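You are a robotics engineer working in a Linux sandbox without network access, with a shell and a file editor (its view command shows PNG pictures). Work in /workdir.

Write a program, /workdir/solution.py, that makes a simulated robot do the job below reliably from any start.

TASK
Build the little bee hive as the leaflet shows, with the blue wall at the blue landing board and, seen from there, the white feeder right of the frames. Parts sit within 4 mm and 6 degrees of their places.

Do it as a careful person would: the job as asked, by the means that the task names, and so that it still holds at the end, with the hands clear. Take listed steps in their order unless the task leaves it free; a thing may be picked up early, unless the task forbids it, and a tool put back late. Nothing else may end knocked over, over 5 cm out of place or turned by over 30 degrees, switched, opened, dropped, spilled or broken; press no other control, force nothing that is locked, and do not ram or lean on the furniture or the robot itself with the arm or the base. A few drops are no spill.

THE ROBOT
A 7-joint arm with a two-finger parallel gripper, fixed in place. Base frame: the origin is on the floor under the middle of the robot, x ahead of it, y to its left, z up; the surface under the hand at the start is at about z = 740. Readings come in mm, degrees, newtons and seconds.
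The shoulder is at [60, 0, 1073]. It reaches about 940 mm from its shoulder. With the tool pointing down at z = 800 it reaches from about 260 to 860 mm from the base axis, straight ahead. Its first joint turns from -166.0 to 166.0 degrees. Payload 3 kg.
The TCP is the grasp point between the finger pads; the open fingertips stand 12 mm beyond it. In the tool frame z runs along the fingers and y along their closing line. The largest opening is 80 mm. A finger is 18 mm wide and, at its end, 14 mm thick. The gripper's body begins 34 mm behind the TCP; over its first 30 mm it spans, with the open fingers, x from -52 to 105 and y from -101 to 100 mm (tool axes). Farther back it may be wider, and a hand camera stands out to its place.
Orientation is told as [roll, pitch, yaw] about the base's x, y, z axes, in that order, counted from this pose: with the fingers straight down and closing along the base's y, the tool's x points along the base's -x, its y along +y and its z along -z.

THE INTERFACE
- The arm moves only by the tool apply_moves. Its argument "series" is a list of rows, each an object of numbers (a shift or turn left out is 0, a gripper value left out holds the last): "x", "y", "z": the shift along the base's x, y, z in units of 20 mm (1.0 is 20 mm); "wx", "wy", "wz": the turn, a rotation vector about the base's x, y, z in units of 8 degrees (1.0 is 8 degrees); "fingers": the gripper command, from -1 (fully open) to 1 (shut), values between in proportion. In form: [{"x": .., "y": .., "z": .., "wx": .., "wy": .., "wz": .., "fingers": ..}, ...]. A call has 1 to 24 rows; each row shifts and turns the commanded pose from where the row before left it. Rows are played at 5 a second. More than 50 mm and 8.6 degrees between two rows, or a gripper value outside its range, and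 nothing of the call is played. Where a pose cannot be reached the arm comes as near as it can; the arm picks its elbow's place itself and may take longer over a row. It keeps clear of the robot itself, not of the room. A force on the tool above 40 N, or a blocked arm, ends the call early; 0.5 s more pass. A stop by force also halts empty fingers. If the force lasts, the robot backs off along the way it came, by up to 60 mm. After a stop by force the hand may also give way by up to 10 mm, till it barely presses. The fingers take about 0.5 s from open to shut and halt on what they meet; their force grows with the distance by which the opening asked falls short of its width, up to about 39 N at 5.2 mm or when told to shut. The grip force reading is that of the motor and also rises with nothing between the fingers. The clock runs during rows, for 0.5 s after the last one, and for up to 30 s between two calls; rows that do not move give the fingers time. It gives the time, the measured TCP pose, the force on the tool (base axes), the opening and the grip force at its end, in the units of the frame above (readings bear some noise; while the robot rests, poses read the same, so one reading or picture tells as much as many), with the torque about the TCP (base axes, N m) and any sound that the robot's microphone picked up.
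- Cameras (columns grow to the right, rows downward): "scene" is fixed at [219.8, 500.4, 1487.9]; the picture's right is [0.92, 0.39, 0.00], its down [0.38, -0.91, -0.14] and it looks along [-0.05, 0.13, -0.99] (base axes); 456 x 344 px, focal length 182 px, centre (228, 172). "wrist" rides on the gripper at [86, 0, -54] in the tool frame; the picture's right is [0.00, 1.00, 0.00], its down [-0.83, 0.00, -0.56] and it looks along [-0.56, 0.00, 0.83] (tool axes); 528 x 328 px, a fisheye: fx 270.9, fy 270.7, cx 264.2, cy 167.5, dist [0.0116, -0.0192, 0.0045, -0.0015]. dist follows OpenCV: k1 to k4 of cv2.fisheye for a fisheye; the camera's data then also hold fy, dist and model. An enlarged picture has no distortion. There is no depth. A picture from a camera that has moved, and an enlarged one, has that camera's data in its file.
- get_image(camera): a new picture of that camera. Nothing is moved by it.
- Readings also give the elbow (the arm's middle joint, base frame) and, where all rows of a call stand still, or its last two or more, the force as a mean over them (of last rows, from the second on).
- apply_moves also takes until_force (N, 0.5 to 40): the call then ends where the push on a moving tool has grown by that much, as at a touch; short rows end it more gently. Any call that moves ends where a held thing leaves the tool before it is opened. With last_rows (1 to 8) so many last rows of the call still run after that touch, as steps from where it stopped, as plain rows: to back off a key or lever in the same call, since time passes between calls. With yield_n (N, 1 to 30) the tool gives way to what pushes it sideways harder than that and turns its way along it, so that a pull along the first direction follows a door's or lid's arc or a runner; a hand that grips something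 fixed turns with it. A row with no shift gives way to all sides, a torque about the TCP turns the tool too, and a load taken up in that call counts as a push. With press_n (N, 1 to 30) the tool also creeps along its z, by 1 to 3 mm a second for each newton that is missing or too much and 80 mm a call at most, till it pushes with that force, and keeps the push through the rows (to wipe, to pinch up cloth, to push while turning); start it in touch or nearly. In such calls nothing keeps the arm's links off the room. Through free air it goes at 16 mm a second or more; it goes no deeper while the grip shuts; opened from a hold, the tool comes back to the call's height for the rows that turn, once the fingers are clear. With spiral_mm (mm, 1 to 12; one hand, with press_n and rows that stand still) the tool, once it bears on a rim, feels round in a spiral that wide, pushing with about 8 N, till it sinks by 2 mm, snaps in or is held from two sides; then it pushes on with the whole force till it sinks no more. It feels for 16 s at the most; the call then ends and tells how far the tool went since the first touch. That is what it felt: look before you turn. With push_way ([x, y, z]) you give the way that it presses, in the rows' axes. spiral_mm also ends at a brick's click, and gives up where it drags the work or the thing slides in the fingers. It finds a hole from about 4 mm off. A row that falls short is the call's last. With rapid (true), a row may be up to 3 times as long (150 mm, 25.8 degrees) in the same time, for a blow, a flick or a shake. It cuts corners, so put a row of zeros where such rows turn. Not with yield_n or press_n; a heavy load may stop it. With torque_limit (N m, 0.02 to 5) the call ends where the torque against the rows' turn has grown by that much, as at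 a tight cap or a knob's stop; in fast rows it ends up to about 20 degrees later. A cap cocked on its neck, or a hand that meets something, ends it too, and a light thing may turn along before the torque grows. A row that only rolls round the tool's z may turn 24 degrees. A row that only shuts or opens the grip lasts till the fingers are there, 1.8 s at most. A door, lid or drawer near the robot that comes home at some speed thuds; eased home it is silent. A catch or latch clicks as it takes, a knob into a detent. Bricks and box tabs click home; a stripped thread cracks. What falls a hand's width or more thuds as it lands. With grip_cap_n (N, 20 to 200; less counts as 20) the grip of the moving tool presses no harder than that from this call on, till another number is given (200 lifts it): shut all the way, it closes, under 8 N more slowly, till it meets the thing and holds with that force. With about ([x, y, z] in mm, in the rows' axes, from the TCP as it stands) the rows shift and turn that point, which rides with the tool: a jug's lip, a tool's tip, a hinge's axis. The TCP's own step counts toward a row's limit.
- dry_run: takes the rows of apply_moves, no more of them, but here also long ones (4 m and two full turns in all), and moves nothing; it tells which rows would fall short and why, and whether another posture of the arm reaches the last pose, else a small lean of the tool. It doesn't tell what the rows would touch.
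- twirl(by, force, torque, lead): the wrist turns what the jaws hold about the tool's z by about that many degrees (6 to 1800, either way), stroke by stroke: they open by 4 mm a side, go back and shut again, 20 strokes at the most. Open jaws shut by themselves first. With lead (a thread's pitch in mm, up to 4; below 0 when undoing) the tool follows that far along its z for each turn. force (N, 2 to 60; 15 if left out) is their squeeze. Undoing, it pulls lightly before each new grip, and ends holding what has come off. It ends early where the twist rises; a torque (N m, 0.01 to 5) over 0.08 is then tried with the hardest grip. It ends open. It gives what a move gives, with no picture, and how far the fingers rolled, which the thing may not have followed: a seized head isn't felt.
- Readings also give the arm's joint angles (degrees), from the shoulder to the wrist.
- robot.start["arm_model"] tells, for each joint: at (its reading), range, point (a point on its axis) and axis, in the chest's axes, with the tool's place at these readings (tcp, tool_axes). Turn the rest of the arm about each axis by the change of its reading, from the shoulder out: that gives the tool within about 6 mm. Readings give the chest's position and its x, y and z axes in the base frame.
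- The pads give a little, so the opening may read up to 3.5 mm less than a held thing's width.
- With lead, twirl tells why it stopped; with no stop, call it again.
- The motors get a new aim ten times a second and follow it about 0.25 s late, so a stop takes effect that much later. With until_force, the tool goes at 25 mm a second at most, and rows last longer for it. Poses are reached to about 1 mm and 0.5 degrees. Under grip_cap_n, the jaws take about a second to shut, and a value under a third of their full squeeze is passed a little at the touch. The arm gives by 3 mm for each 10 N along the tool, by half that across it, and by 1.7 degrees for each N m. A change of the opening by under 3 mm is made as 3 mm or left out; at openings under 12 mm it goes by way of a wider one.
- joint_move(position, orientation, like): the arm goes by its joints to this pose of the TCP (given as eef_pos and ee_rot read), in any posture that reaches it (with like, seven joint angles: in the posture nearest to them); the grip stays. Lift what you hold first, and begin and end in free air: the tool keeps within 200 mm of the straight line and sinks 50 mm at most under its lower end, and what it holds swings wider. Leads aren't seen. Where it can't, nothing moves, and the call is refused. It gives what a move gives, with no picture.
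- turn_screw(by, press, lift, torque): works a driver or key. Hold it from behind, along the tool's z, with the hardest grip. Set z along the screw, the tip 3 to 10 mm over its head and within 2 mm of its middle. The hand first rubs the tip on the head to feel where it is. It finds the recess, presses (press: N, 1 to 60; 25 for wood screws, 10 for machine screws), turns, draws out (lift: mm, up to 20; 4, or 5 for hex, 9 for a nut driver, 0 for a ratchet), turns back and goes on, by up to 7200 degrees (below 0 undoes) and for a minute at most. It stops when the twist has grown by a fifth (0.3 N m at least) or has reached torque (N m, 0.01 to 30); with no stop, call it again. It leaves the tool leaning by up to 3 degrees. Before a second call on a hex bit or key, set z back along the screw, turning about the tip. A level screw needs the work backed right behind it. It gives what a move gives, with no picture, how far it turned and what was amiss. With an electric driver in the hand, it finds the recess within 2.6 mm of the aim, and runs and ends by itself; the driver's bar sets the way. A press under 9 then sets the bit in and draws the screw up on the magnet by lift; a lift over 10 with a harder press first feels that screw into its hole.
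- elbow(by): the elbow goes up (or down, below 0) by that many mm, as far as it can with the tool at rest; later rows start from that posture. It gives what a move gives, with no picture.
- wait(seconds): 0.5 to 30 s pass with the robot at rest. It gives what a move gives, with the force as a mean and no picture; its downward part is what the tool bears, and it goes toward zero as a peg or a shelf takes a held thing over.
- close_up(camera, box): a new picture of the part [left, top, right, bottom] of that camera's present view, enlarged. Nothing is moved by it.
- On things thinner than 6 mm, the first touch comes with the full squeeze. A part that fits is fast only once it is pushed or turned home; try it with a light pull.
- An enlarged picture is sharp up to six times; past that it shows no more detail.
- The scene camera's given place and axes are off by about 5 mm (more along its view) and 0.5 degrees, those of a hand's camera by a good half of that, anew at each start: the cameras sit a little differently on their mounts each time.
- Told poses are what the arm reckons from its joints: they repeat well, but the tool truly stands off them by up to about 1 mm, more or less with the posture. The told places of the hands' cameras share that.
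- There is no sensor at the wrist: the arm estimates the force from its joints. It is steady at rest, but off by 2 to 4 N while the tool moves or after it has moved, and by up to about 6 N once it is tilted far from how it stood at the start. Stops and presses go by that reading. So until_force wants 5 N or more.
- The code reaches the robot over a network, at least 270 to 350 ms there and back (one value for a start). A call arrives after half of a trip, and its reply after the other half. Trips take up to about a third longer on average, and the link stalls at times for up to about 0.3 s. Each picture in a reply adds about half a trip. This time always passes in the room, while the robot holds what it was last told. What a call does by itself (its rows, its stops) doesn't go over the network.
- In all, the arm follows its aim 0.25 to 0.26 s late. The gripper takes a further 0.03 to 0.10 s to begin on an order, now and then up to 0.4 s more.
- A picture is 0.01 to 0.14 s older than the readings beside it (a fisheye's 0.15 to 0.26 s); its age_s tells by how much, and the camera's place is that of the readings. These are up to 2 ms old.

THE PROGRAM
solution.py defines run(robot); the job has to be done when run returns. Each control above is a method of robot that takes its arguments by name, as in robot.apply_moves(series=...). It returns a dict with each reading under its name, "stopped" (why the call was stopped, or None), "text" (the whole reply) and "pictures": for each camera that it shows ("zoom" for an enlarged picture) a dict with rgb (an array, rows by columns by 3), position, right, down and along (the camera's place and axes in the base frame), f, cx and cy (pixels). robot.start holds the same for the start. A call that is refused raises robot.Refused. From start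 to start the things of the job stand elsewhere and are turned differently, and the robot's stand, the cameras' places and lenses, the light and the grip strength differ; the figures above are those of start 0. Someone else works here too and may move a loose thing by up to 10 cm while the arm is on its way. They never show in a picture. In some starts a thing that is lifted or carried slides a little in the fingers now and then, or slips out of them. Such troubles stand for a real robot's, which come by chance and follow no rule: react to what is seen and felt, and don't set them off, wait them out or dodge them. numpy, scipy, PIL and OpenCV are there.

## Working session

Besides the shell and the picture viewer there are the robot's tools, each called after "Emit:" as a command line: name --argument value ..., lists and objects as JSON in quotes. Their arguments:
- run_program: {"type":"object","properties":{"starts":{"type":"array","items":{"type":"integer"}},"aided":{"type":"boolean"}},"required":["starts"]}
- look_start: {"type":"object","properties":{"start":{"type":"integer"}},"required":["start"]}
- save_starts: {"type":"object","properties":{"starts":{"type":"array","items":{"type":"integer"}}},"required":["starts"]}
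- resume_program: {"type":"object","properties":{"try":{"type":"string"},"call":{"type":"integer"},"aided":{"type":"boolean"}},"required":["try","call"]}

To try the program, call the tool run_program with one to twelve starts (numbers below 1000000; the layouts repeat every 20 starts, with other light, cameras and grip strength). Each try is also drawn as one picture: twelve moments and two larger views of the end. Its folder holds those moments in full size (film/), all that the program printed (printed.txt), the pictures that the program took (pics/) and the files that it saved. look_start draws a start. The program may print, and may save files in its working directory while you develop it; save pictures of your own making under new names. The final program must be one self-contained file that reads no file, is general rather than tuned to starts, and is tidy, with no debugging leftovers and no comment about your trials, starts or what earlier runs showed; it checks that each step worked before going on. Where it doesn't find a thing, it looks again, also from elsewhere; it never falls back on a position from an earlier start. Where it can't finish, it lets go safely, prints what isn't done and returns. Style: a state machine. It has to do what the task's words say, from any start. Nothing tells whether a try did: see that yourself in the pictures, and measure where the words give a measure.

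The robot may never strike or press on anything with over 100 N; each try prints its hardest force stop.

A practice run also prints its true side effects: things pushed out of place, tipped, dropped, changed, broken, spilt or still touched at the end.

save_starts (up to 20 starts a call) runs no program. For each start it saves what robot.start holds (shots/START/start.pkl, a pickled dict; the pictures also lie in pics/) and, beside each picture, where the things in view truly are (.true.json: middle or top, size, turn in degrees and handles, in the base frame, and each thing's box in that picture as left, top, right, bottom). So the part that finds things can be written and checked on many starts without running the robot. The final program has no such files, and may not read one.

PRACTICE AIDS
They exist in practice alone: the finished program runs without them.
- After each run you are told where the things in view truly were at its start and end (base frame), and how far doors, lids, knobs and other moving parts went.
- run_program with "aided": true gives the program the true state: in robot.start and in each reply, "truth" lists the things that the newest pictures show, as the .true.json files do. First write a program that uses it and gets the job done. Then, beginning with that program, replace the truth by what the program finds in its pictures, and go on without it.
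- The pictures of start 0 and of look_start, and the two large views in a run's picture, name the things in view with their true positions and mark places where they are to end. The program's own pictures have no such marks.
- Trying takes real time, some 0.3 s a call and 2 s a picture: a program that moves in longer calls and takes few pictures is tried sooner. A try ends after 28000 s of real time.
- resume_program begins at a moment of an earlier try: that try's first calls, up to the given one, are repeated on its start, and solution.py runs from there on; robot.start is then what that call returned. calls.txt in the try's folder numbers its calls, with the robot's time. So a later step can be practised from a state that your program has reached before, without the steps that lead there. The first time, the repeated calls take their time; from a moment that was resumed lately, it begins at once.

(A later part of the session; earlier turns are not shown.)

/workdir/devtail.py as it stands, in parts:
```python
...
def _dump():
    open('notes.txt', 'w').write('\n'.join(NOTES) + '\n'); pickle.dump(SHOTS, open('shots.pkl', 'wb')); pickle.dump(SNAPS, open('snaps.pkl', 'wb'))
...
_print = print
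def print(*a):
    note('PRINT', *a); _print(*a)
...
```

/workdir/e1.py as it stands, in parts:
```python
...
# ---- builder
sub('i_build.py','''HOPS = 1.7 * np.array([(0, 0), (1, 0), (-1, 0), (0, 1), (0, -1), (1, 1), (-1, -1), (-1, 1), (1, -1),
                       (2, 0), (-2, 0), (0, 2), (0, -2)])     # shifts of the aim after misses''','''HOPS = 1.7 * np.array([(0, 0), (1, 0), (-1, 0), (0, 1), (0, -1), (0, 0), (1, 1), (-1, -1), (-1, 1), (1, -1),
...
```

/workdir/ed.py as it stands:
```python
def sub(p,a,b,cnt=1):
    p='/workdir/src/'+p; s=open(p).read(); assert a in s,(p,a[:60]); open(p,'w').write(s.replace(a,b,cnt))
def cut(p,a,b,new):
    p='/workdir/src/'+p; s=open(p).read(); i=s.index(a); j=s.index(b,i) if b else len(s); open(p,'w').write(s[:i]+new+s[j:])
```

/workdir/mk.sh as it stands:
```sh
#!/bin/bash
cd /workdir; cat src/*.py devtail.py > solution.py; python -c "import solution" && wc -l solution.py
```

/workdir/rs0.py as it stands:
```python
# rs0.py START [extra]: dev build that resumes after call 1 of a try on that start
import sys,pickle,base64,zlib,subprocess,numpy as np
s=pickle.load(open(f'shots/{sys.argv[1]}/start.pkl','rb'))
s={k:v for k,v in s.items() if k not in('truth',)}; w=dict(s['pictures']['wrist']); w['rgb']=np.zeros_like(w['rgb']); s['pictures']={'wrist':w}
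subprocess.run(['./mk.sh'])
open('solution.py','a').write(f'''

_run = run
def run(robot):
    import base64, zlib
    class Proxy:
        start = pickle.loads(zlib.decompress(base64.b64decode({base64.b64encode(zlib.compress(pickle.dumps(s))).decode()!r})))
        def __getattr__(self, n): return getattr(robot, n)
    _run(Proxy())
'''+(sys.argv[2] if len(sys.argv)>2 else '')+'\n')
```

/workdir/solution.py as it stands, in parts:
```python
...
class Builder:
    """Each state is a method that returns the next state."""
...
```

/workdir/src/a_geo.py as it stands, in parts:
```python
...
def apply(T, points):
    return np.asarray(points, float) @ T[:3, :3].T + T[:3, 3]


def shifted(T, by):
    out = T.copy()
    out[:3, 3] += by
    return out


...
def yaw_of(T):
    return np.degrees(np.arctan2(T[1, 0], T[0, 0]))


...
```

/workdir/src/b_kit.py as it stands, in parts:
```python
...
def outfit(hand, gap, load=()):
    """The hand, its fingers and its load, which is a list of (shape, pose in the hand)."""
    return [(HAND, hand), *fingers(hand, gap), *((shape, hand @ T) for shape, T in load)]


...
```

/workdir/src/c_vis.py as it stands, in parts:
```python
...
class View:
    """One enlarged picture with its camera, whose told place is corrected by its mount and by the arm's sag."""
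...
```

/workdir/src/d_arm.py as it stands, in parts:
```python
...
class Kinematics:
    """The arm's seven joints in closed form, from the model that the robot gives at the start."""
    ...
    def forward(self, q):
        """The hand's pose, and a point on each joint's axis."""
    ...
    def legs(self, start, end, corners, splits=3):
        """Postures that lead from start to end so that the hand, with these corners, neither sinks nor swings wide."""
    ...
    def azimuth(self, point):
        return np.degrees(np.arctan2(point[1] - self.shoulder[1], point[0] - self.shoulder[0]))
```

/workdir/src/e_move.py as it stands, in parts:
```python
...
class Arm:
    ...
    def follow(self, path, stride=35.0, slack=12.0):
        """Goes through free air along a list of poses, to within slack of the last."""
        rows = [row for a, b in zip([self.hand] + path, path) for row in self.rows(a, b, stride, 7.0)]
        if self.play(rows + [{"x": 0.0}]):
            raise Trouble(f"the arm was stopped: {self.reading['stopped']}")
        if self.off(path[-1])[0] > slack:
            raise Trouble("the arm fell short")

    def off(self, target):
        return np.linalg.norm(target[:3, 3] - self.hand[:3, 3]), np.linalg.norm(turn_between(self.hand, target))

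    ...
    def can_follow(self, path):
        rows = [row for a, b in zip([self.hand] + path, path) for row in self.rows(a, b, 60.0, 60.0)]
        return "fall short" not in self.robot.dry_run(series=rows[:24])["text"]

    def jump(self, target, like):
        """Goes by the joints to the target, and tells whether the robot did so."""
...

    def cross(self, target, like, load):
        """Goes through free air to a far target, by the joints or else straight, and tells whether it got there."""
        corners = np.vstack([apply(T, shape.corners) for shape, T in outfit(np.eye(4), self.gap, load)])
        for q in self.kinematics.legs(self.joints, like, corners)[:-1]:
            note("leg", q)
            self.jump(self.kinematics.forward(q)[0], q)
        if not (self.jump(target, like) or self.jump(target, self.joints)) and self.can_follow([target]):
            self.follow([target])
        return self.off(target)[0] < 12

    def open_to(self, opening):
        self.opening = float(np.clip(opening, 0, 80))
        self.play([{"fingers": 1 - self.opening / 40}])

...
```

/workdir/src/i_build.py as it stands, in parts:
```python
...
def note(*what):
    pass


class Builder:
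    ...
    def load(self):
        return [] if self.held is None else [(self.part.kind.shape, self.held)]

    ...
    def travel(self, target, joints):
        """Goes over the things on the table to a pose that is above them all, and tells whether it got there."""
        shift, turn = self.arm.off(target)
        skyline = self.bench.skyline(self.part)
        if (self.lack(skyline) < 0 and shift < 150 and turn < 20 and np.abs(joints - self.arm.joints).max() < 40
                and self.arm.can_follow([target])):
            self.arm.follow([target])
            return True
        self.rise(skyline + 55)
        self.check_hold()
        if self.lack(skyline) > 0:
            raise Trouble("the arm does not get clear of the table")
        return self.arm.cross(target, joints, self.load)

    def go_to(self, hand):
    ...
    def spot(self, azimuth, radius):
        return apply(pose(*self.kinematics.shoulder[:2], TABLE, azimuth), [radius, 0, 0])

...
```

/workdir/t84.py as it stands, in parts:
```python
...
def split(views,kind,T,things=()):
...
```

```bash
cd /workdir && python - <<'E'
import pickle,glob,numpy as np
for f in sorted(glob.glob('shots/*/start.pkl'),key=lambda f:int(f.split('/')[1])):
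    n=int(f.split('/')[1])
    if n%20==14 or n==254:
        s=pickle.load(open(f,'rb')); print(n,s['eef_pos'],s['ee_rot'],s['joint angles'],s['elbow'])
print(s['arm_model']['range'])
E
sed -n '70,90p' runs/063_start254/calls.txt | awk '{printf "%s:%s:%s  ", $1,$2,substr($4,1,5)} END{print ""}'
```

```text
14 [376.7, 305.9, 1055.0] [0.0, 0.0, -0.1] [43.9, -17.4, 0.1, 140.0, 0.0, 57.4, 44.1] [48.0, -11.0, 1399.2]
254 [-147.1, 375.1, 1091.3] [0.0, 0.0, 0.1] [54.0, -41.3, 55.4, 136.2, 34.5, 73.6, 90.3] [-96.9, -100.2, 1341.1]
1014 [231.2, 400.1, 993.9] [0.0, 0.0, 0.1] [66.0, -13.2, 0.9, 145.7, 0.2, 47.5, 66.6] [61.9, 7.9, 1399.1]
1034 [391.4, 235.6, 1085.6] [0.0, 0.0, 0.0] [35.0, -25.4, 0.4, 142.4, 0.2, 62.9, 35.3] [9.8, -34.2, 1394.1]
1054 [-142.2, 464.0, 1053.0] [0.0, 0.0, 0.0] [82.3, -6.9, 30.6, 128.2, 4.2, 57.8, 110.4] [23.0, 38.1, 1394.9]
[[-164.0, 164.0], [-99.0, 99.0], [-164.0, 164.0], [6.0, 174.0], [-164.0, 164.0], [-33.0, 179.0], [-209.0, 119.0]]
70:79.2:apply  71:79.5:close  72:83.2:joint  73:85.0:joint  74:89.7:joint  75:90.0:close  76:92.0:apply  77:92.4:close  78:92.8:get_i  79:96.1:joint  80:107.9:joint  81:108.2:close  82:111.8:joint  83:112.1:close  84:115.7:joint  85:116.0:close  86:117.9:joint  87:118.2:close  88:122.0:joint  89:122.3:close  90:125.4:joint  
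```

```bash
cd /workdir && python rs0.py 254 "
def run(robot):
    import base64, zlib
    global BUILDER
    class Proxy:
        start = START254
        def __getattr__(self, n): return getattr(robot, n)
    B = BUILDER = Builder(Proxy()); arm = B.arm; K = B.kinematics
    centre = np.array([288., 535., 764.]); az = K.azimuth(centre); radius = np.linalg.norm((centre - K.shoulder)[:2]) + 75
    def attempt(name, T, like):
        n = len(NOTES); ok = arm.jump(T, like)
        _print(name, ok, np.round(T[:3, 3]), np.round(like), NOTES[-1][:110] if len(NOTES) > n else '')
        return ok
    T = arm.viewpoint(B.spot(az + 34, radius), 490, az + 34, 18); like = K.follow([T])[1][0]
    corners = np.vstack([apply(U, s.corners) for s, U in outfit(np.eye(4), 80)])
    _print('legs', np.round(K.legs(arm.joints, like, corners)))
    attempt('lookout', T, like)
    _print(robot.dry_run(series=[r for r in arm.rows(arm.hand, T, 60.0, 60.0)])['text'][:500])
    attempt('same', shifted(arm.hand, [0, 0, 5]), arm.joints)
    attempt('tenth', K.forward(arm.joints + 0.1 * (like - arm.joints))[0], arm.joints + 0.1 * (like - arm.joints))
    for k in range(4):
        out = shifted(arm.hand, 30 * unit(arm.hand[:3, 3] * [1, 1, 0])); arm.glide(out)
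        _print('out', np.round(arm.hand[:3, 3]), arm.joints, arm.reading['stopped'])
        if attempt('lookout', T, like): break
" && python - <<'E'
import pickle,base64,zlib,numpy as np
s=pickle.load(open('shots/254/start.pkl','rb')); s={k:v for k,v in s.items() if k!='truth'}; w=dict(s['pictures']['wrist']); w['rgb']=np.zeros_like(w['rgb']); s['pictures']={'wrist':w}
open('solution.py','a').write(f"\nimport base64, zlib\nSTART254 = pickle.loads(zlib.decompress(base64.b64decode({base64.b64encode(zlib.compress(pickle.dumps(s))).decode()!r})))\n")
E
python -c "import solution"
```

```text
2227 solution.py
```

Emit:
resume_program --try "063_start254" --call 1

```text
start 254: the program ran to its end; ended at 10 s after 12 calls; force stops 0; side effects: none; picture: runs/065_start254/film.png
truly, at the start (base frame, mm): hive floor board middle [288.0, 535.0, 752.0], turned 2.0 degrees; corner post middle [210.0, 693.0, 807.0], turned 0.0 degrees; corner post middle [270.0, 693.0, 807.0], turned 90.0 degrees; corner post middle [330.0, 693.0, 807.0], turned 0.0 degrees; corner post middle [390.0, 693.0, 807.0], turned 90.0 degrees; end wall middle [20.0, 384.0, 798.0], turned 0.0 degrees; end wall middle [20.0, 430.0, 798.0], turned 0.0 degrees; notched wall middle [20.0, 476.0, 798.0], turned 0.0 degrees; entrance wall middle [20.0, 522.0, 798.0], turned 0.0 degrees; comb frame middle [-84.0, 653.0, 796.0], turned 0.0 degrees; comb frame middle [-37.0, 653.0, 796.0], turned 0.0 degrees; comb frame middle [10.0, 653.0, 796.0], turned 0.0 degrees; comb frame middle [57.0, 653.0, 796.0], turned 0.0 degrees; syrup feeder middle [104.0, 653.0, 798.0], turned 0.0 degrees; entrance block middle [140.0, 372.0, 752.0], turned -100.0 degrees; crown board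 middle [586.0, 436.0, 751.0], turned 0.0 degrees
truly, at the end (base frame, mm): hive floor board middle [288.0, 535.0, 752.0], turned 2.0 degrees; corner post middle [210.0, 693.0, 807.0], turned 0.0 degrees; corner post middle [270.0, 693.0, 807.0], turned 90.0 degrees; corner post middle [330.0, 693.0, 807.0], turned 0.0 degrees; corner post middle [390.0, 693.0, 807.0], turned 90.0 degrees; end wall middle [20.0, 384.0, 798.0], turned 0.0 degrees; end wall middle [20.0, 430.0, 798.0], turned 0.0 degrees; notched wall middle [20.0, 476.0, 798.0], turned 0.0 degrees; entrance wall middle [20.0, 522.0, 798.0], turned 0.0 degrees; comb frame middle [-84.0, 653.0, 796.0], turned 0.0 degrees; comb frame middle [-37.0, 653.0, 796.0], turned 0.0 degrees; comb frame middle [10.0, 653.0, 796.0], turned 0.0 degrees; comb frame middle [57.0, 653.0, 796.0], turned 0.0 degrees; syrup feeder middle [104.0, 653.0, 798.0], turned 0.0 degrees; entrance block middle [140.0, 372.0, 752.0], turned -100.0 degrees; crown board middle [586.0, 436.0, 751.0], turned 0.0 degrees
legs [[105.  17.  -5.  84.   1.  97.  -1.]]
lookout False [ -50.  574. 1131.] [105.  17.  -5.  84.   1.  97.  -1.] 0 refused it found no way there; nothing moved [-147.1,375.1,1091.3] [54.,-41.3,55.4,136.2,34.5,73.6,90.3] [-4
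would fall short: row 3, 4 (row 3: the arm would meet the robot's body; short by 38.0 mm and 16.0 degrees; another posture of the arm reaches the last pose)
same True [-147.  375. 1096.] [ 54. -41.  55. 136.  34.  74.  90.] 
tenth False [-158.  383. 1135.] [ 59. -36.  49. 130.  31.  77.  81.] 3 refused it found no way there; nothing moved [-146.9,375.1,1096.8] [54.,-41.4,54.8,135.6,34.2,74.4,90.4] [-1
out [-158.  403. 1096.] [ 35.2 -54.8  65.  128.8  48.   84.8  80.2] None
lookout False [ -50.  574. 1131.] [105.  17.  -5.  84.   1.  97.  -1.] 5 refused it found no way there; nothing moved [-158.1,402.9,1096.5] [35.2,-54.8,65.,128.8,48.,84.8,80.2] [-49
out [-169.  432. 1096.] [ 26.5 -58.6  68.9 122.9  52.8  88.6  78.1] None
lookout False [ -50.  574. 1131.] [105.  17.  -5.  84.   1.  97.  -1.] 6 refused it found no way there; nothing moved [-169.3,431.6,1096.1] [26.5,-58.6,68.9,122.9,52.8,88.6,78.1] [-
out [-180.  458. 1097.] [ 20.  -60.6  71.8 117.1  55.8  91.1  77.7] None
lookout False [ -50.  574. 1131.] [105.  17.  -5.  84.   1.  97.  -1.] 8 refused it found no way there; nothing moved [-180.4,458.3,1096.6] [20.,-60.6,71.8,117.1,55.8,91.1,77.7] [-4
out [-191.  487. 1097.] [ 14.6 -59.   75.6 111.2  56.1  90.8  79.1] None
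lookout False [ -50.  574. 1131.] [105.  17.  -5.  84.   1.  97.  -1.] 9 refused it found no way there; nothing moved [-190.8,486.9,1096.8] [14.6,-59.,75.6,111.2,56.1,90.8,79.1] [-4
```

```bash
cd /workdir && python - <<'E'
import pickle,cv2,numpy as np
s=pickle.load(open('shots/254/start.pkl','rb')); p=s['pictures']['scene']; print(p['position'],p['along'])
a=cv2.imread('runs/063_start254/pics/000_scene.png'); import glob
fs=sorted(glob.glob('runs/063_start254/film/*')); print(fs[:4])
b=cv2.imread(fs[2]); 
cv2.imwrite('pics/m.png',np.hstack([cv2.resize(a,(912,688)),cv2.resize(b,(912,688))]))
E
```

```text
[  50.1  499.2 1487.9] [ 0.0216 -0.2264 -0.9738]
['runs/063_start254/film/00_0s.png', 'runs/063_start254/film/01_30s.png', 'runs/063_start254/film/02_61s.png', 'runs/063_start254/film/03_116s.png']
```

View /workdir/pics/m.png

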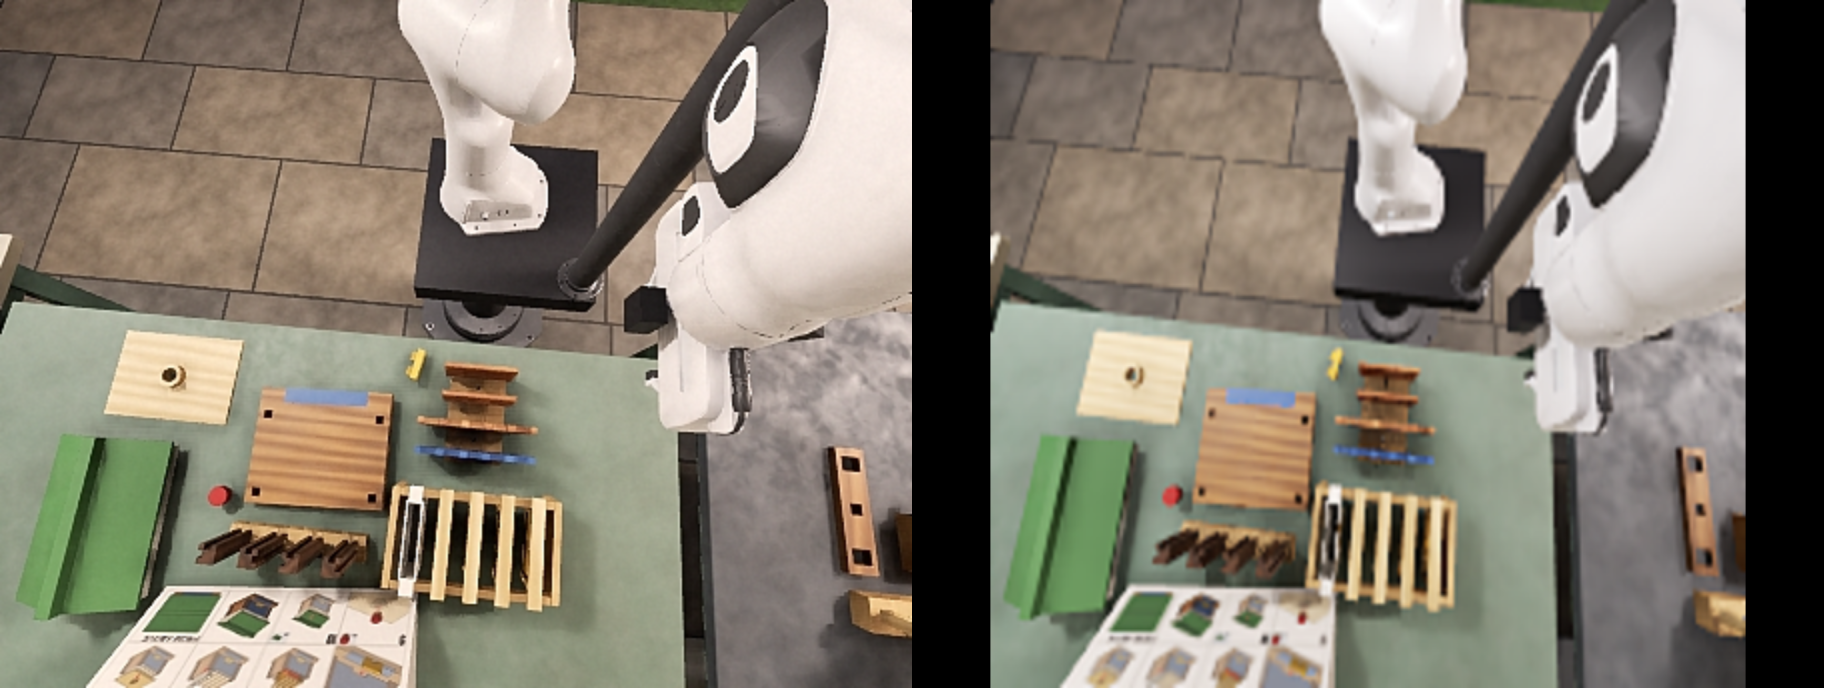

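```bash
cd /workdir && python - <<'E'
from ed import *
cut('e_move.py','    def cross(self, target, like, load):','    def open_to(','''    def cross(self, target, like, load):
        """Goes through free air to a far target, by the joints or else straight, and tells whether it got there."""
        corners = np.vstack([apply(T, shape.corners) for shape, T in outfit(np.eye(4), self.gap, load)])
        for q in self.kinematics.legs(self.joints, like, corners)[:-1]:
            note("leg", q)
            self.jump(self.kinematics.forward(q)[0], q)
        if not (self.jump(target, like) or self.jump(target, self.joints)) and self.can_follow([target]):
            self.follow([target])
        return self.off(target)[0] < 12

''')
sub('i_build.py','''        return self.arm.cross(target, joints, self.load)
''','''        return self.arm.cross(target, joints, self.load) or (self.ease() and self.arm.cross(target, joints, self.load))

    def ease(self):
        """Moves the hand level to where the arm has room, as beside the camera's mast it has none. Tells if it had to."""
        hand = self.arm.hand
        way = (self.spot(np.clip(self.kinematics.azimuth(hand[:3, 3]), -80, 80), 520) - hand[:3, 3]) * [1, 1, 0]
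        if np.linalg.norm(way) < 60:
            return False
        note("ease", hand[:3, 3], way)
        self.arm.follow([shifted(hand, way)], slack=np.inf)
        return True
''')
E
python rs0.py 254 "Builder.survey = lambda self: None" && python -c "import solution"; python fv.py 063_start256 'range(24,104)' 10 192
```

```text
2237 solution.py
131
```

Emit:
resume_program --try "063_start254" --call 1

```text
start 254: the program ran to its end; ended at 321 s after 702 calls; force stops 0; side effects: none; picture: runs/066_start254/film.png
truly, at the start (base frame, mm): hive floor board middle [288.0, 535.0, 752.0], turned 2.0 degrees; corner post middle [210.0, 693.0, 807.0], turned 0.0 degrees; corner post middle [270.0, 693.0, 807.0], turned 90.0 degrees; corner post middle [330.0, 693.0, 807.0], turned 0.0 degrees; corner post middle [390.0, 693.0, 807.0], turned 90.0 degrees; end wall middle [20.0, 384.0, 798.0], turned 0.0 degrees; end wall middle [20.0, 430.0, 798.0], turned 0.0 degrees; notched wall middle [20.0, 476.0, 798.0], turned 0.0 degrees; entrance wall middle [20.0, 522.0, 798.0], turned 0.0 degrees; comb frame middle [-84.0, 653.0, 796.0], turned 0.0 degrees; comb frame middle [-37.0, 653.0, 796.0], turned 0.0 degrees; comb frame middle [10.0, 653.0, 796.0], turned 0.0 degrees; comb frame middle [57.0, 653.0, 796.0], turned 0.0 degrees; syrup feeder middle [104.0, 653.0, 798.0], turned 0.0 degrees; entrance block middle [140.0, 372.0, 752.0], turned -100.0 degrees; crown board middle [586.0, 436.0, 751.0], turned 0.0 degrees
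truly, at the end (base frame, mm): hive floor board middle [288.0, 535.0, 752.0], turned 2.0 degrees; corner post middle [210.0, 693.0, 807.0], turned 0.0 degrees; corner post middle [270.0, 693.0, 807.0], turned 90.0 degrees; corner post middle [330.0, 693.0, 807.0], turned 0.0 degrees; corner post middle [390.0, 693.0, 807.0], turned 90.0 degrees; end wall middle [20.0, 384.0, 798.0], turned 0.0 degrees; end wall middle [20.0, 430.0, 798.0], turned 0.0 degrees; notched wall middle [20.0, 476.0, 798.0], turned 0.0 degrees; entrance wall middle [20.0, 522.0, 798.0], turned 0.0 degrees; comb frame middle [-84.0, 653.0, 796.0], turned 0.0 degrees; comb frame middle [-37.0, 653.0, 796.0], turned 0.0 degrees; comb frame middle [10.0, 653.0, 796.0], turned 0.0 degrees; comb frame middle [57.0, 653.0, 796.0], turned 0.0 degrees; syrup feeder middle [104.0, 653.0, 798.0], turned 0.0 degrees; entrance block middle [140.0, 372.0, 752.0], turned -100.0 degrees; crown board middle [586.0, 436.0, 751.0], turned 0.0 degrees
post: the floor board is not where it seemed to be
post: the floor board is not where it seemed to be
post: the floor board is not to be seen
t=321 cpu=13 shots=14
```

```bash
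cd /workdir && cut -c1-150 $(ls -d runs/*_start254 | tail -1)/notes.txt | head -40
```

```text
0 STATE start
0 STATE find_floor
   shot 0
2 floor 0.87 [283.63,534.97]
2 STATE calibrate
2 refused it found no way there; nothing moved [-147.1,375.1,1091.2] [54.,-41.3,55.4,136.2,34.5,73.6,90.3] [-53.24,571.63,1131.49] [-0.,18.,101.31] [1
2 refused it found no way there; nothing moved [-147.1,375.1,1091.2] [54.,-41.3,55.4,136.2,34.5,73.6,90.3] [-53.24,571.63,1131.49] [-0.,18.,101.31] [5
2 ease [-147.1,375.1,1091.2] [297.4,137.,-0.]
8 leg [54.75,-3.99,37.24,116.77,35.21,81.87,27.95]
8 refused it found no way there; nothing moved [-77.6,407.1,1090.9] [14.2,-83.2,60.1,131.4,64.3,107.1,56.9] [-69.46,489.37,1119.45] [20.16,28.98,58.97
8 refused it found no way there; nothing moved [-77.6,407.1,1090.9] [14.2,-83.2,60.1,131.4,64.3,107.1,56.9] [-53.24,571.63,1131.49] [-0.,18.,101.31] [
8 refused it found no way there; nothing moved [-77.6,407.1,1090.9] [14.2,-83.2,60.1,131.4,64.3,107.1,56.9] [-53.24,571.63,1131.49] [-0.,18.,101.31] [
8 leg [24.07,-4.37,37.61,117.07,35.25,82.27,27.95]
8 refused it found no way there; nothing moved [-77.6,407.1,1090.9] [14.2,-83.2,60.1,131.4,64.3,107.1,56.9] [193.19,485.38,1119.19] [19.82,29.2,28.66]
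8 refused it found no way there; nothing moved [-77.6,407.1,1090.9] [14.2,-83.2,60.1,131.4,64.3,107.1,56.9] [511.55,368.35,1131.49] [-0.,18.,39.31] [4
8 refused it found no way there; nothing moved [-77.6,407.1,1090.9] [14.2,-83.2,60.1,131.4,64.3,107.1,56.9] [511.55,368.35,1131.49] [-0.,18.,39.31] [1
8 ease [-77.6,407.1,1090.9] [227.9,105.,-0.]
12 leg [17.05,-5.69,41.49,118.34,40.,82.02,24.55]
12 refused it found no way there; nothing moved [-56.6,417.1,1091.1] [3.7,-94.2,56.8,129.9,70.6,117.8,50.1] [207.57,482.83,1122.51] [24.64,29.71,28.49
12 refused it found no way there; nothing moved [-56.6,417.1,1091.1] [3.7,-94.2,56.8,129.9,70.6,117.8,50.1] [511.55,368.35,1131.49] [-0.,18.,39.31] [4
12 refused it found no way there; nothing moved [-56.6,417.1,1091.1] [3.7,-94.2,56.8,129.9,70.6,117.8,50.1] [511.55,368.35,1131.49] [-0.,18.,39.31] [3
12 leg [30.92,-5.3,41.29,118.08,40.04,81.65,24.55]
12 refused it found no way there; nothing moved [-56.6,417.1,1091.1] [3.7,-94.2,56.8,129.9,70.6,117.8,50.1] [90.65,506.57,1122.77] [25.,29.57,42.14] [
12 refused it found no way there; nothing moved [-56.6,417.1,1091.1] [3.7,-94.2,56.8,129.9,70.6,117.8,50.1] [285.77,537.23,1131.49] [0.,18.,67.31] [71
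12 refused it found no way there; nothing moved [-56.6,417.1,1091.1] [3.7,-94.2,56.8,129.9,70.6,117.8,50.1] [285.77,537.23,1131.49] [0.,18.,67.31] [3.
12 ease [-56.6,417.1,1091.1] [206.9,95.,-0.]
16 leg [25.86,-5.78,43.5,118.53,42.5,81.14,21.85]
16 refused it found no way there; nothing moved [-25.5,431.1,1091.2] [-4.7,-98.7,55.,128.5,73.9,122.6,44.7] [110.84,508.26,1124.66] [28.12,28.95,41.61
16 refused it found no way there; nothing moved [-25.5,431.1,1091.2] [-4.7,-98.7,55.,128.5,73.9,122.6,44.7] [285.77,537.23,1131.49] [0.,18.,67.31] [71
16 refused it found no way there; nothing moved [-25.5,431.1,1091.2] [-4.7,-98.7,55.,128.5,73.9,122.6,44.7] [285.77,537.23,1131.49] [0.,18.,67.31] [-4
16 PRINT post: the floor board is not where it seemed to be
16 STATE recover
16 STATE find_floor
   shot 1
18 floor 0.87 [283.7,534.95]
18 STATE calibrate
18 leg [42.8,-5.71,43.37,118.47,42.46,81.09,21.85]
18 refused it found no way there; nothing moved [-25.6,431.,1091.1] [-4.7,-98.7,55.,128.5,73.9,122.5,44.7] [-38.09,501.69,1124.8] [28.16,28.91,58.42] 
18 refused it found no way there; nothing moved [-25.6,431.,1091.1] [-4.7,-98.7,55.,128.5,73.9,122.5,44.7] [-53.18,571.66,1131.49] [-0.,18.,101.31] [1
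18 refused it found no way there; nothing moved [-25.6,431.,1091.1] [-4.7,-98.7,55.,128.5,73.9,122.5,44.7] [-53.18,571.66,1131.49] [-0.,18.,101.31] [-
```

View /workdir/pics/m.png

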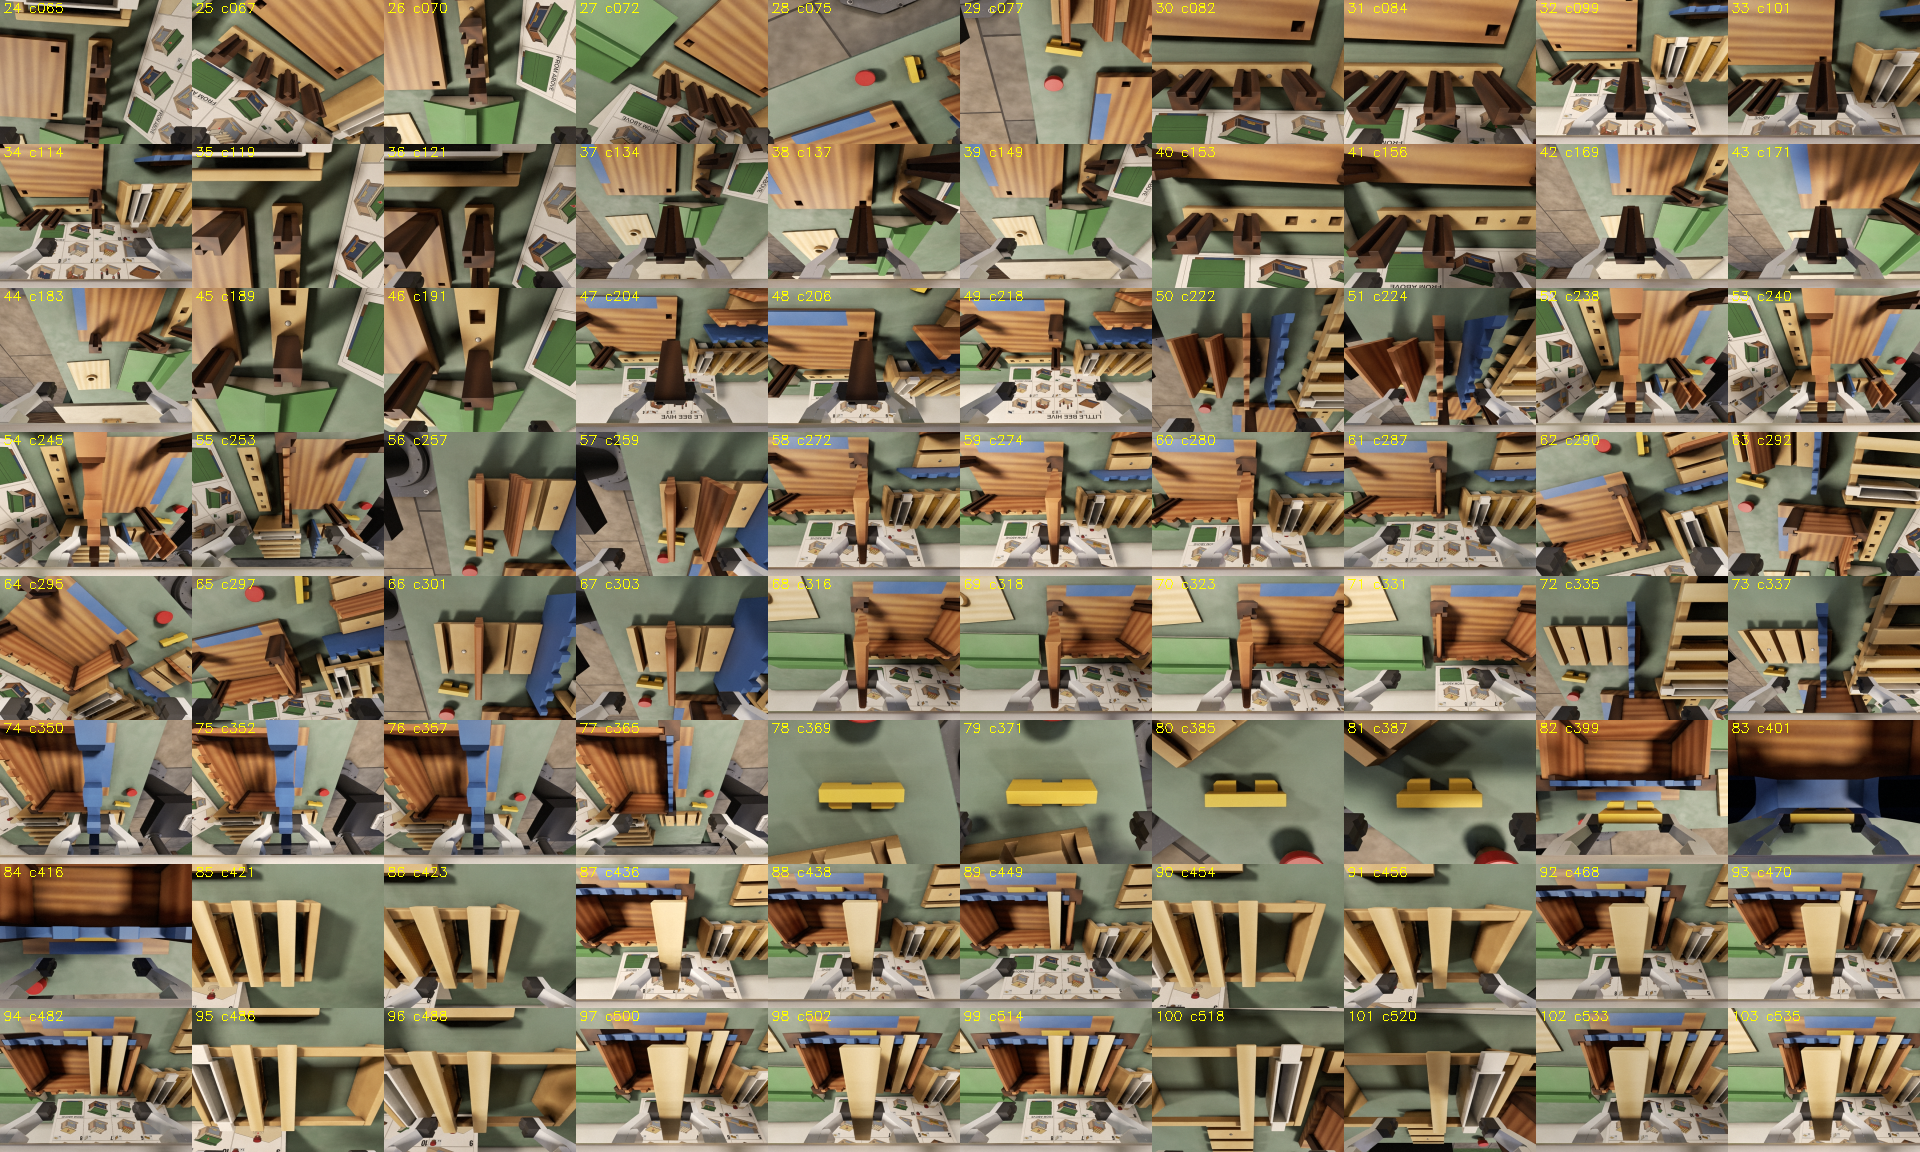

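```bash
cd /workdir; grep -v "refused\|ease\| leg " runs/066_start254/notes.txt | cut -c1-140 | tail -24; n=$(grep -n "shot 3" runs/066_start254/notes.txt | head -1 | cut -d: -f1); sed -n "$((n-5)),$((n+12))p" runs/066_start254/notes.txt | sed 's/refused it found no way there; nothing moved/REF/' | cut -c1-190; python - <<'E'
from sv import *
S=load('066'); print([(np.round(s['hand'][:3,3]).tolist(),round(yaw_of(s['hand']))) for s in S])
s=pickle.load(open('shots/254/start.pkl','rb')); v=View(s['pictures']['scene']); K=Kinematics(s)
def hit(u,w,z):
    d=v.T[:3,:3]@np.r_[(np.array([u,w])-v.c)/v.f,1]; return v.eye+d*(z-v.eye[2])/d[2]
print('mast foot',hit(290,138,740),'stand',hit(208,147,740),hit(299,152,740),hit(298,76,740))
print(np.round(K.forward(np.array(s['joint angles']))[1]))
R=[]
for f in glob.glob('shots/*/start.pkl'):
    s=pickle.load(open(f,'rb')); R.append((round(np.degrees(np.arctan2(s['eef_pos'][1],s['eef_pos'][0]-60))),int(f.split('/')[1]),s['eef_pos'],s['elbow']))
R.sort(); print(len(R)); [print(r) for r in R[:3]+R[-9:]]
E
```

```text
18 STATE calibrate
30 PRINT post: the floor board is not where it seemed to be
30 STATE recover
30 STATE find_floor
   shot 2
   shot 3
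216 floor 0.25 [125.42,464.27]
   shot 4
278 PRINT post: the floor board is not to be seen
278 STATE recover
278 STATE find_floor
   shot 5
   shot 6
295 floor 0.8 [292.51,537.63]
295 STATE calibrate
   shot 7
   shot 8
   shot 9
   shot 10
   shot 11
   shot 12
   shot 13
321 cal 0.91 [0.36,-1.47,-3.04] 0.57 [0.91,0.91,0.86,0.91] [289.25,535.3] 2.08 [1.01,1.02,0.97] [1.03,1.01,0.97]
321 STATE <lambda>
212 REF [-25.6,431.,1091.2] [-4.7,-98.7,55.,128.5,73.9,122.5,44.7] [-30.02,515.97,1046.54] [0.,20.,100.] [107.62,9.33,-8.16,107.69,1.1,83.07,-1.]
212 REF [-25.6,431.,1091.2] [-4.7,-98.7,55.,128.5,73.9,122.5,44.7] [-30.02,515.97,1046.54] [0.,20.,100.] [-4.7,-98.7,55.,128.5,73.9,122.5,44.7]
212 leg [60.55,-11.24,34.11,134.19,45.27,65.56,59.85]
212 REF [-25.6,431.,1091.2] [-4.7,-98.7,55.,128.5,73.9,122.5,44.7] [-79.82,458.27,1052.07] [2.65,33.98,11.61] [60.55,-11.24,34.11,134.19,45.27,65.56,59.85]
212 REF [-25.6,431.,1091.2] [-4.7,-98.7,55.,128.5,73.9,122.5,44.7] [-140.62,477.92,1037.63] [-0.,4.,35.] [135.28,-2.62,-23.42,126.4,3.41,56.95,75.]
   shot 3
216 floor 0.25 [125.42,464.27]
216 leg [15.67,-94.,61.42,87.66,59.03,173.54,21.06]
219 leg [-4.25,-94.,-2.23,123.61,-0.87,174.,17.37]
219 REF [-354.9,176.6,1094.] [22.4,-79.9,73.1,91.6,58.6,161.8,36.8] [-145.38,4.81,1282.7] [-5.59,23.07,-22.99] [-4.25,-94.,-2.23,123.61,-0.87,174.,17.37]
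219 leg [-34.35,-94.,-54.76,140.08,-54.65,174.,13.69]
219 REF [-354.9,176.6,1094.] [22.4,-79.9,73.1,91.6,58.6,161.8,36.8] [-224.44,-83.16,1112.72] [-6.25,58.86,-78.13] [-34.35,-94.,-54.76,140.08,-54.65,174.,13.69]
219 leg [-57.87,-19.92,-57.36,128.35,-42.33,88.33,6.34]
219 REF [-354.9,176.6,1094.] [22.4,-79.9,73.1,91.6,58.6,161.8,36.8] [-238.52,-321.1,1077.41] [-25.86,21.87,-110.71] [-57.87,-19.92,-57.36,128.35,-42.33,88.33,6.34]
219 REF [-354.9,176.6,1094.] [22.4,-79.9,73.1,91.6,58.6,161.8,36.8] [-31.88,-515.64,1046.54] [0.,20.,-100.] [-92.38,9.33,-8.16,107.69,1.1,83.07,-1.]
219 REF [-354.9,176.6,1094.] [22.4,-79.9,73.1,91.6,58.6,161.8,36.8] [-31.88,-515.64,1046.54] [0.,20.,-100.] [22.4,-79.9,73.1,91.6,58.6,161.8,36.8]
219 ease [-354.9,176.6,1094.] [505.2,335.5,-0.]
225 leg [-14.84,-94.,33.85,123.74,-9.8,174.,-7.22]
[([-147.0, 375.0, 1091.0], 0), ([-25.0, 431.0, 1091.0], 0), ([-25.0, 431.0, 1091.0], 0), ([-140.0, 478.0, 1038.0], 35), ([-119.0, -597.0, 1050.0], -150), ([-118.0, -597.0, 1050.0], -150), ([323.0, 454.0, 1047.0], 60), ([-45.0, 579.0, 1132.0], 101), ([521.0, 367.0, 1132.0], 38), ([296.0, 539.0, 1132.0], 67), ([214.0, 556.0, 990.0], -13), ([309.0, 574.0, 970.0], 66), ([360.0, 495.0, 990.0], 147), ([261.0, 462.0, 957.0], 67)]
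mast foot [-165.56  167.08  740.  ] stand [151.62 234.93 740.  ] [-201.72  221.83  740.  ] [-192.38 -118.53  740.  ]
[[  60.    0. 1073.]
 [  60.    0. 1073.]
 [ -63. -169. 1310.]
 [ -97. -100. 1341.]
 [-146.  287. 1298.]
 [-146.  287. 1298.]
 [-147.  375. 1191.]]
85
(-84, 13, [97.8, -372.9, 1026.8], [48.9, 72.1, 1391.0])
(-83, 3, [112.8, -447.6, 1003.2], [60.1, -18.2, 1399.0])
(-78, 1004, [145.0, -391.3, 1012.1], [49.0, 35.8, 1397.1])
(102, 0, [-34.2, 461.6, 1045.2], [-11.0, 7.0, 1392.0])
(102, 1016, [-44.1, 501.7, 1041.4], [0.1, 50.0, 1389.8])
(105, 1019, [-54.3, 415.5, 1037.6], [-9.9, -34.9, 1390.0])
(106, 1050, [-75.2, 479.0, 1057.6], [-11.0, 23.8, 1391.2])
(112, 2, [-91.9, 378.8, 1045.6], [60.0, -49.0, 1396.0])
(113, 1000, [-165.0, 525.5, 1023.9], [6.1, 105.8, 1376.9])
(114, 1054, [-142.2, 464.0, 1053.0], [23.0, 38.1, 1394.9])
(119, 254, [-147.1, 375.1, 1091.3], [-96.9, -100.2, 1341.1])
(119, 1058, [-141.0, 359.0, 1026.7], [-103.1, -105.9, 1335.3])
```

```bash
cd /workdir && cat > xq.py <<'E'
# xq.py START exp.py : dev build + experiment(B) run from call 1 of a try on that start
import sys,pickle,base64,zlib,subprocess,numpy as np
s=pickle.load(open(f'shots/{sys.argv[1]}/start.pkl','rb')); s={k:v for k,v in s.items() if k!='truth'}
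w=dict(s['pictures']['wrist']); w['rgb']=np.zeros_like(w['rgb']); s['pictures']={'wrist':w}
subprocess.run(['./mk.sh'])
open('solution.py','a').write(f'''
import base64, zlib
def run(robot):
    global BUILDER, START
    class Proxy:
        start = pickle.loads(zlib.decompress(base64.b64decode({base64.b64encode(zlib.compress(pickle.dumps(s))).decode()!r})))
        def __getattr__(self, n): return getattr(robot, n)
    START = Proxy.start; BUILDER = Builder(Proxy())
    BUILDER.arm.reading = robot.wait(seconds=0.5)
    experiment(BUILDER); _dump()
'''+open(sys.argv[2]).read())
E
cat > x_hook.py <<'E'
def experiment(B):
    arm, K = B.arm, B.kinematics
    q0 = arm.joints
    for j in range(4):
        for d in (-10, 10):
            q = q0 + d * np.eye(7)[j]; ok = arm.jump(K.forward(q)[0], q)
            _print(j + 1, d, ok, arm.joints)
            if ok: arm.jump(K.forward(q0)[0], q0)
    B.robot.get_image(camera='wrist')
E
python xq.py 254 x_hook.py; python -c "import solution"
```

```text
2237 solution.py
```

Emit:
resume_program --try "063_start254" --call 1

```text
start 254: the program ran to its end; ended at 15 s after 14 calls; force stops 0; side effects: none; picture: runs/067_start254/film.png
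truly, at the start (base frame, mm): hive floor board middle [288.0, 535.0, 752.0], turned 2.0 degrees; corner post middle [210.0, 693.0, 807.0], turned 0.0 degrees; corner post middle [270.0, 693.0, 807.0], turned 90.0 degrees; corner post middle [330.0, 693.0, 807.0], turned 0.0 degrees; corner post middle [390.0, 693.0, 807.0], turned 90.0 degrees; end wall middle [20.0, 384.0, 798.0], turned 0.0 degrees; end wall middle [20.0, 430.0, 798.0], turned 0.0 degrees; notched wall middle [20.0, 476.0, 798.0], turned 0.0 degrees; entrance wall middle [20.0, 522.0, 798.0], turned 0.0 degrees; comb frame middle [-84.0, 653.0, 796.0], turned 0.0 degrees; comb frame middle [-37.0, 653.0, 796.0], turned 0.0 degrees; comb frame middle [10.0, 653.0, 796.0], turned 0.0 degrees; comb frame middle [57.0, 653.0, 796.0], turned 0.0 degrees; syrup feeder middle [104.0, 653.0, 798.0], turned 0.0 degrees; entrance block middle [140.0, 372.0, 752.0], turned -100.0 degrees; crown board middle [586.0, 436.0, 751.0], turned 0.0 degrees
truly, at the end (base frame, mm): hive floor board middle [288.0, 535.0, 752.0], turned 2.0 degrees; corner post middle [210.0, 693.0, 807.0], turned 0.0 degrees; corner post middle [270.0, 693.0, 807.0], turned 90.0 degrees; corner post middle [330.0, 693.0, 807.0], turned 0.0 degrees; corner post middle [390.0, 693.0, 807.0], turned 90.0 degrees; end wall middle [20.0, 384.0, 798.0], turned 0.0 degrees; end wall middle [20.0, 430.0, 798.0], turned 0.0 degrees; notched wall middle [20.0, 476.0, 798.0], turned 0.0 degrees; entrance wall middle [20.0, 522.0, 798.0], turned 0.0 degrees; comb frame middle [-84.0, 653.0, 796.0], turned 0.0 degrees; comb frame middle [-37.0, 653.0, 796.0], turned 0.0 degrees; comb frame middle [10.0, 653.0, 796.0], turned 0.0 degrees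; comb frame middle [57.0, 653.0, 796.0], turned 0.0 degrees; syrup feeder middle [104.0, 653.0, 798.0], turned 0.0 degrees; entrance block middle [140.0, 372.0, 752.0], turned -100.0 degrees; crown board middle [586.0, 436.0, 751.0], turned 0.0 degrees
1 -10 False [ 54.  -41.3  55.4 136.2  34.5  73.6  90.3]
1 10 True [ 64.1 -41.5  55.4 136.3  34.5  73.6  90.2]
2 -10 True [ 54.1 -51.5  55.3 136.3  34.5  73.6  90. ]
2 10 False [ 54.1 -41.1  55.3 136.2  34.3  73.7  90.4]
3 -10 False [ 54.1 -41.1  55.3 136.2  34.3  73.7  90.4]
3 10 True [ 54.5 -41.   65.1 136.4  34.2  73.1  90.5]
4 -10 True [ 54.4 -41.   55.2 126.3  34.2  73.3  90.6]
4 10 False [ 54.3 -41.4  55.2 136.4  34.5  73.4  90.4]
```

```bash
cd /workdir && cp final_062.py solution.py && python -c "import solution" && diff -rq src src_062; ls; wc -l src_062/*
```

```text
Files src/i_build.py and src_062/i_build.py differ
cases.pkl
cv.py
data.py
dev.py
devtail.py
dv.py
e1.py
e2.py
e3.py
e4.py
e5.py
e6.py
e7.py
ed.py
extra.pkl
feat.py
fin.py
final.py
final_036.py
final_044.py
final_055.py
final_062.py
fv.py
inhand.pkl
keep.py
kin.py
mc0.txt
mc1.txt
mc_block.pkl
mc_last.pkl
mc_plug.pkl
mc_post0.pkl
mc_post1.pkl
mcb.txt
mk.sh
mkset.py
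mont.py
nt.sh
o1.txt
o2.txt
old_d_arm.py
pics
plug.pkl
pv.py
rs.py
rs0.py
runs
shots
show.py
snap.py
solution.py
src
src_036
src_044
src_055
src_062
start0
survey.py
survey.txt
survey2.py
sv.py
t1.py
t10.py
t11.py
t12.py
t13.py
t14.py
t15.py
t16.py
t17.py
t18.py
t2.py
t20.py
t21.py
t22.py
t23.py
t24.py
t25.py
t26.py
t27.py
t28.py
t29.py
t3.py
t30.py
t31.py
t32.py
t33.py
t34.py
t35.py
t36.py
t37.py
t38.py
t39.py
t4.py
t40.py
t41.py
t42.py
t43.py
t44.py
t5.py
t50.py
t51.py
t52.py
t53.py
t54.py
t55.py
t56.py
t57.py
t58.py
t59.py
t6.py
t60.py
t61.py
t62.py
t7.py
t70.py
t71.py
t72.py
t73.py
t74.py
t75.py
t76.py
t77.py
t78.py
t79.py
t8.py
t80.py
t81.py
t82.py
t83.py
t84.py
t85.py
t86.py
t87.py
t88.py
t89.py
t9.py
t90.py
t91.py
t92.py
t93.py
t94.py
t95.out
t95.py
t96.py
tools.py
x_drop.py
x_hook.py
x_plug.py
x_roof.py
x_topple.py
xq.py
xs.sh
   163 src_062/a_geo.py
    86 src_062/b_kit.py
   242 src_062/c_vis.py
   120 src_062/d_arm.py
   120 src_062/e_move.py
   328 src_062/f_find.py
   280 src_062/g_plan.py
   148 src_062/h_bench.py
   675 src_062/i_build.py
  2162 total
```

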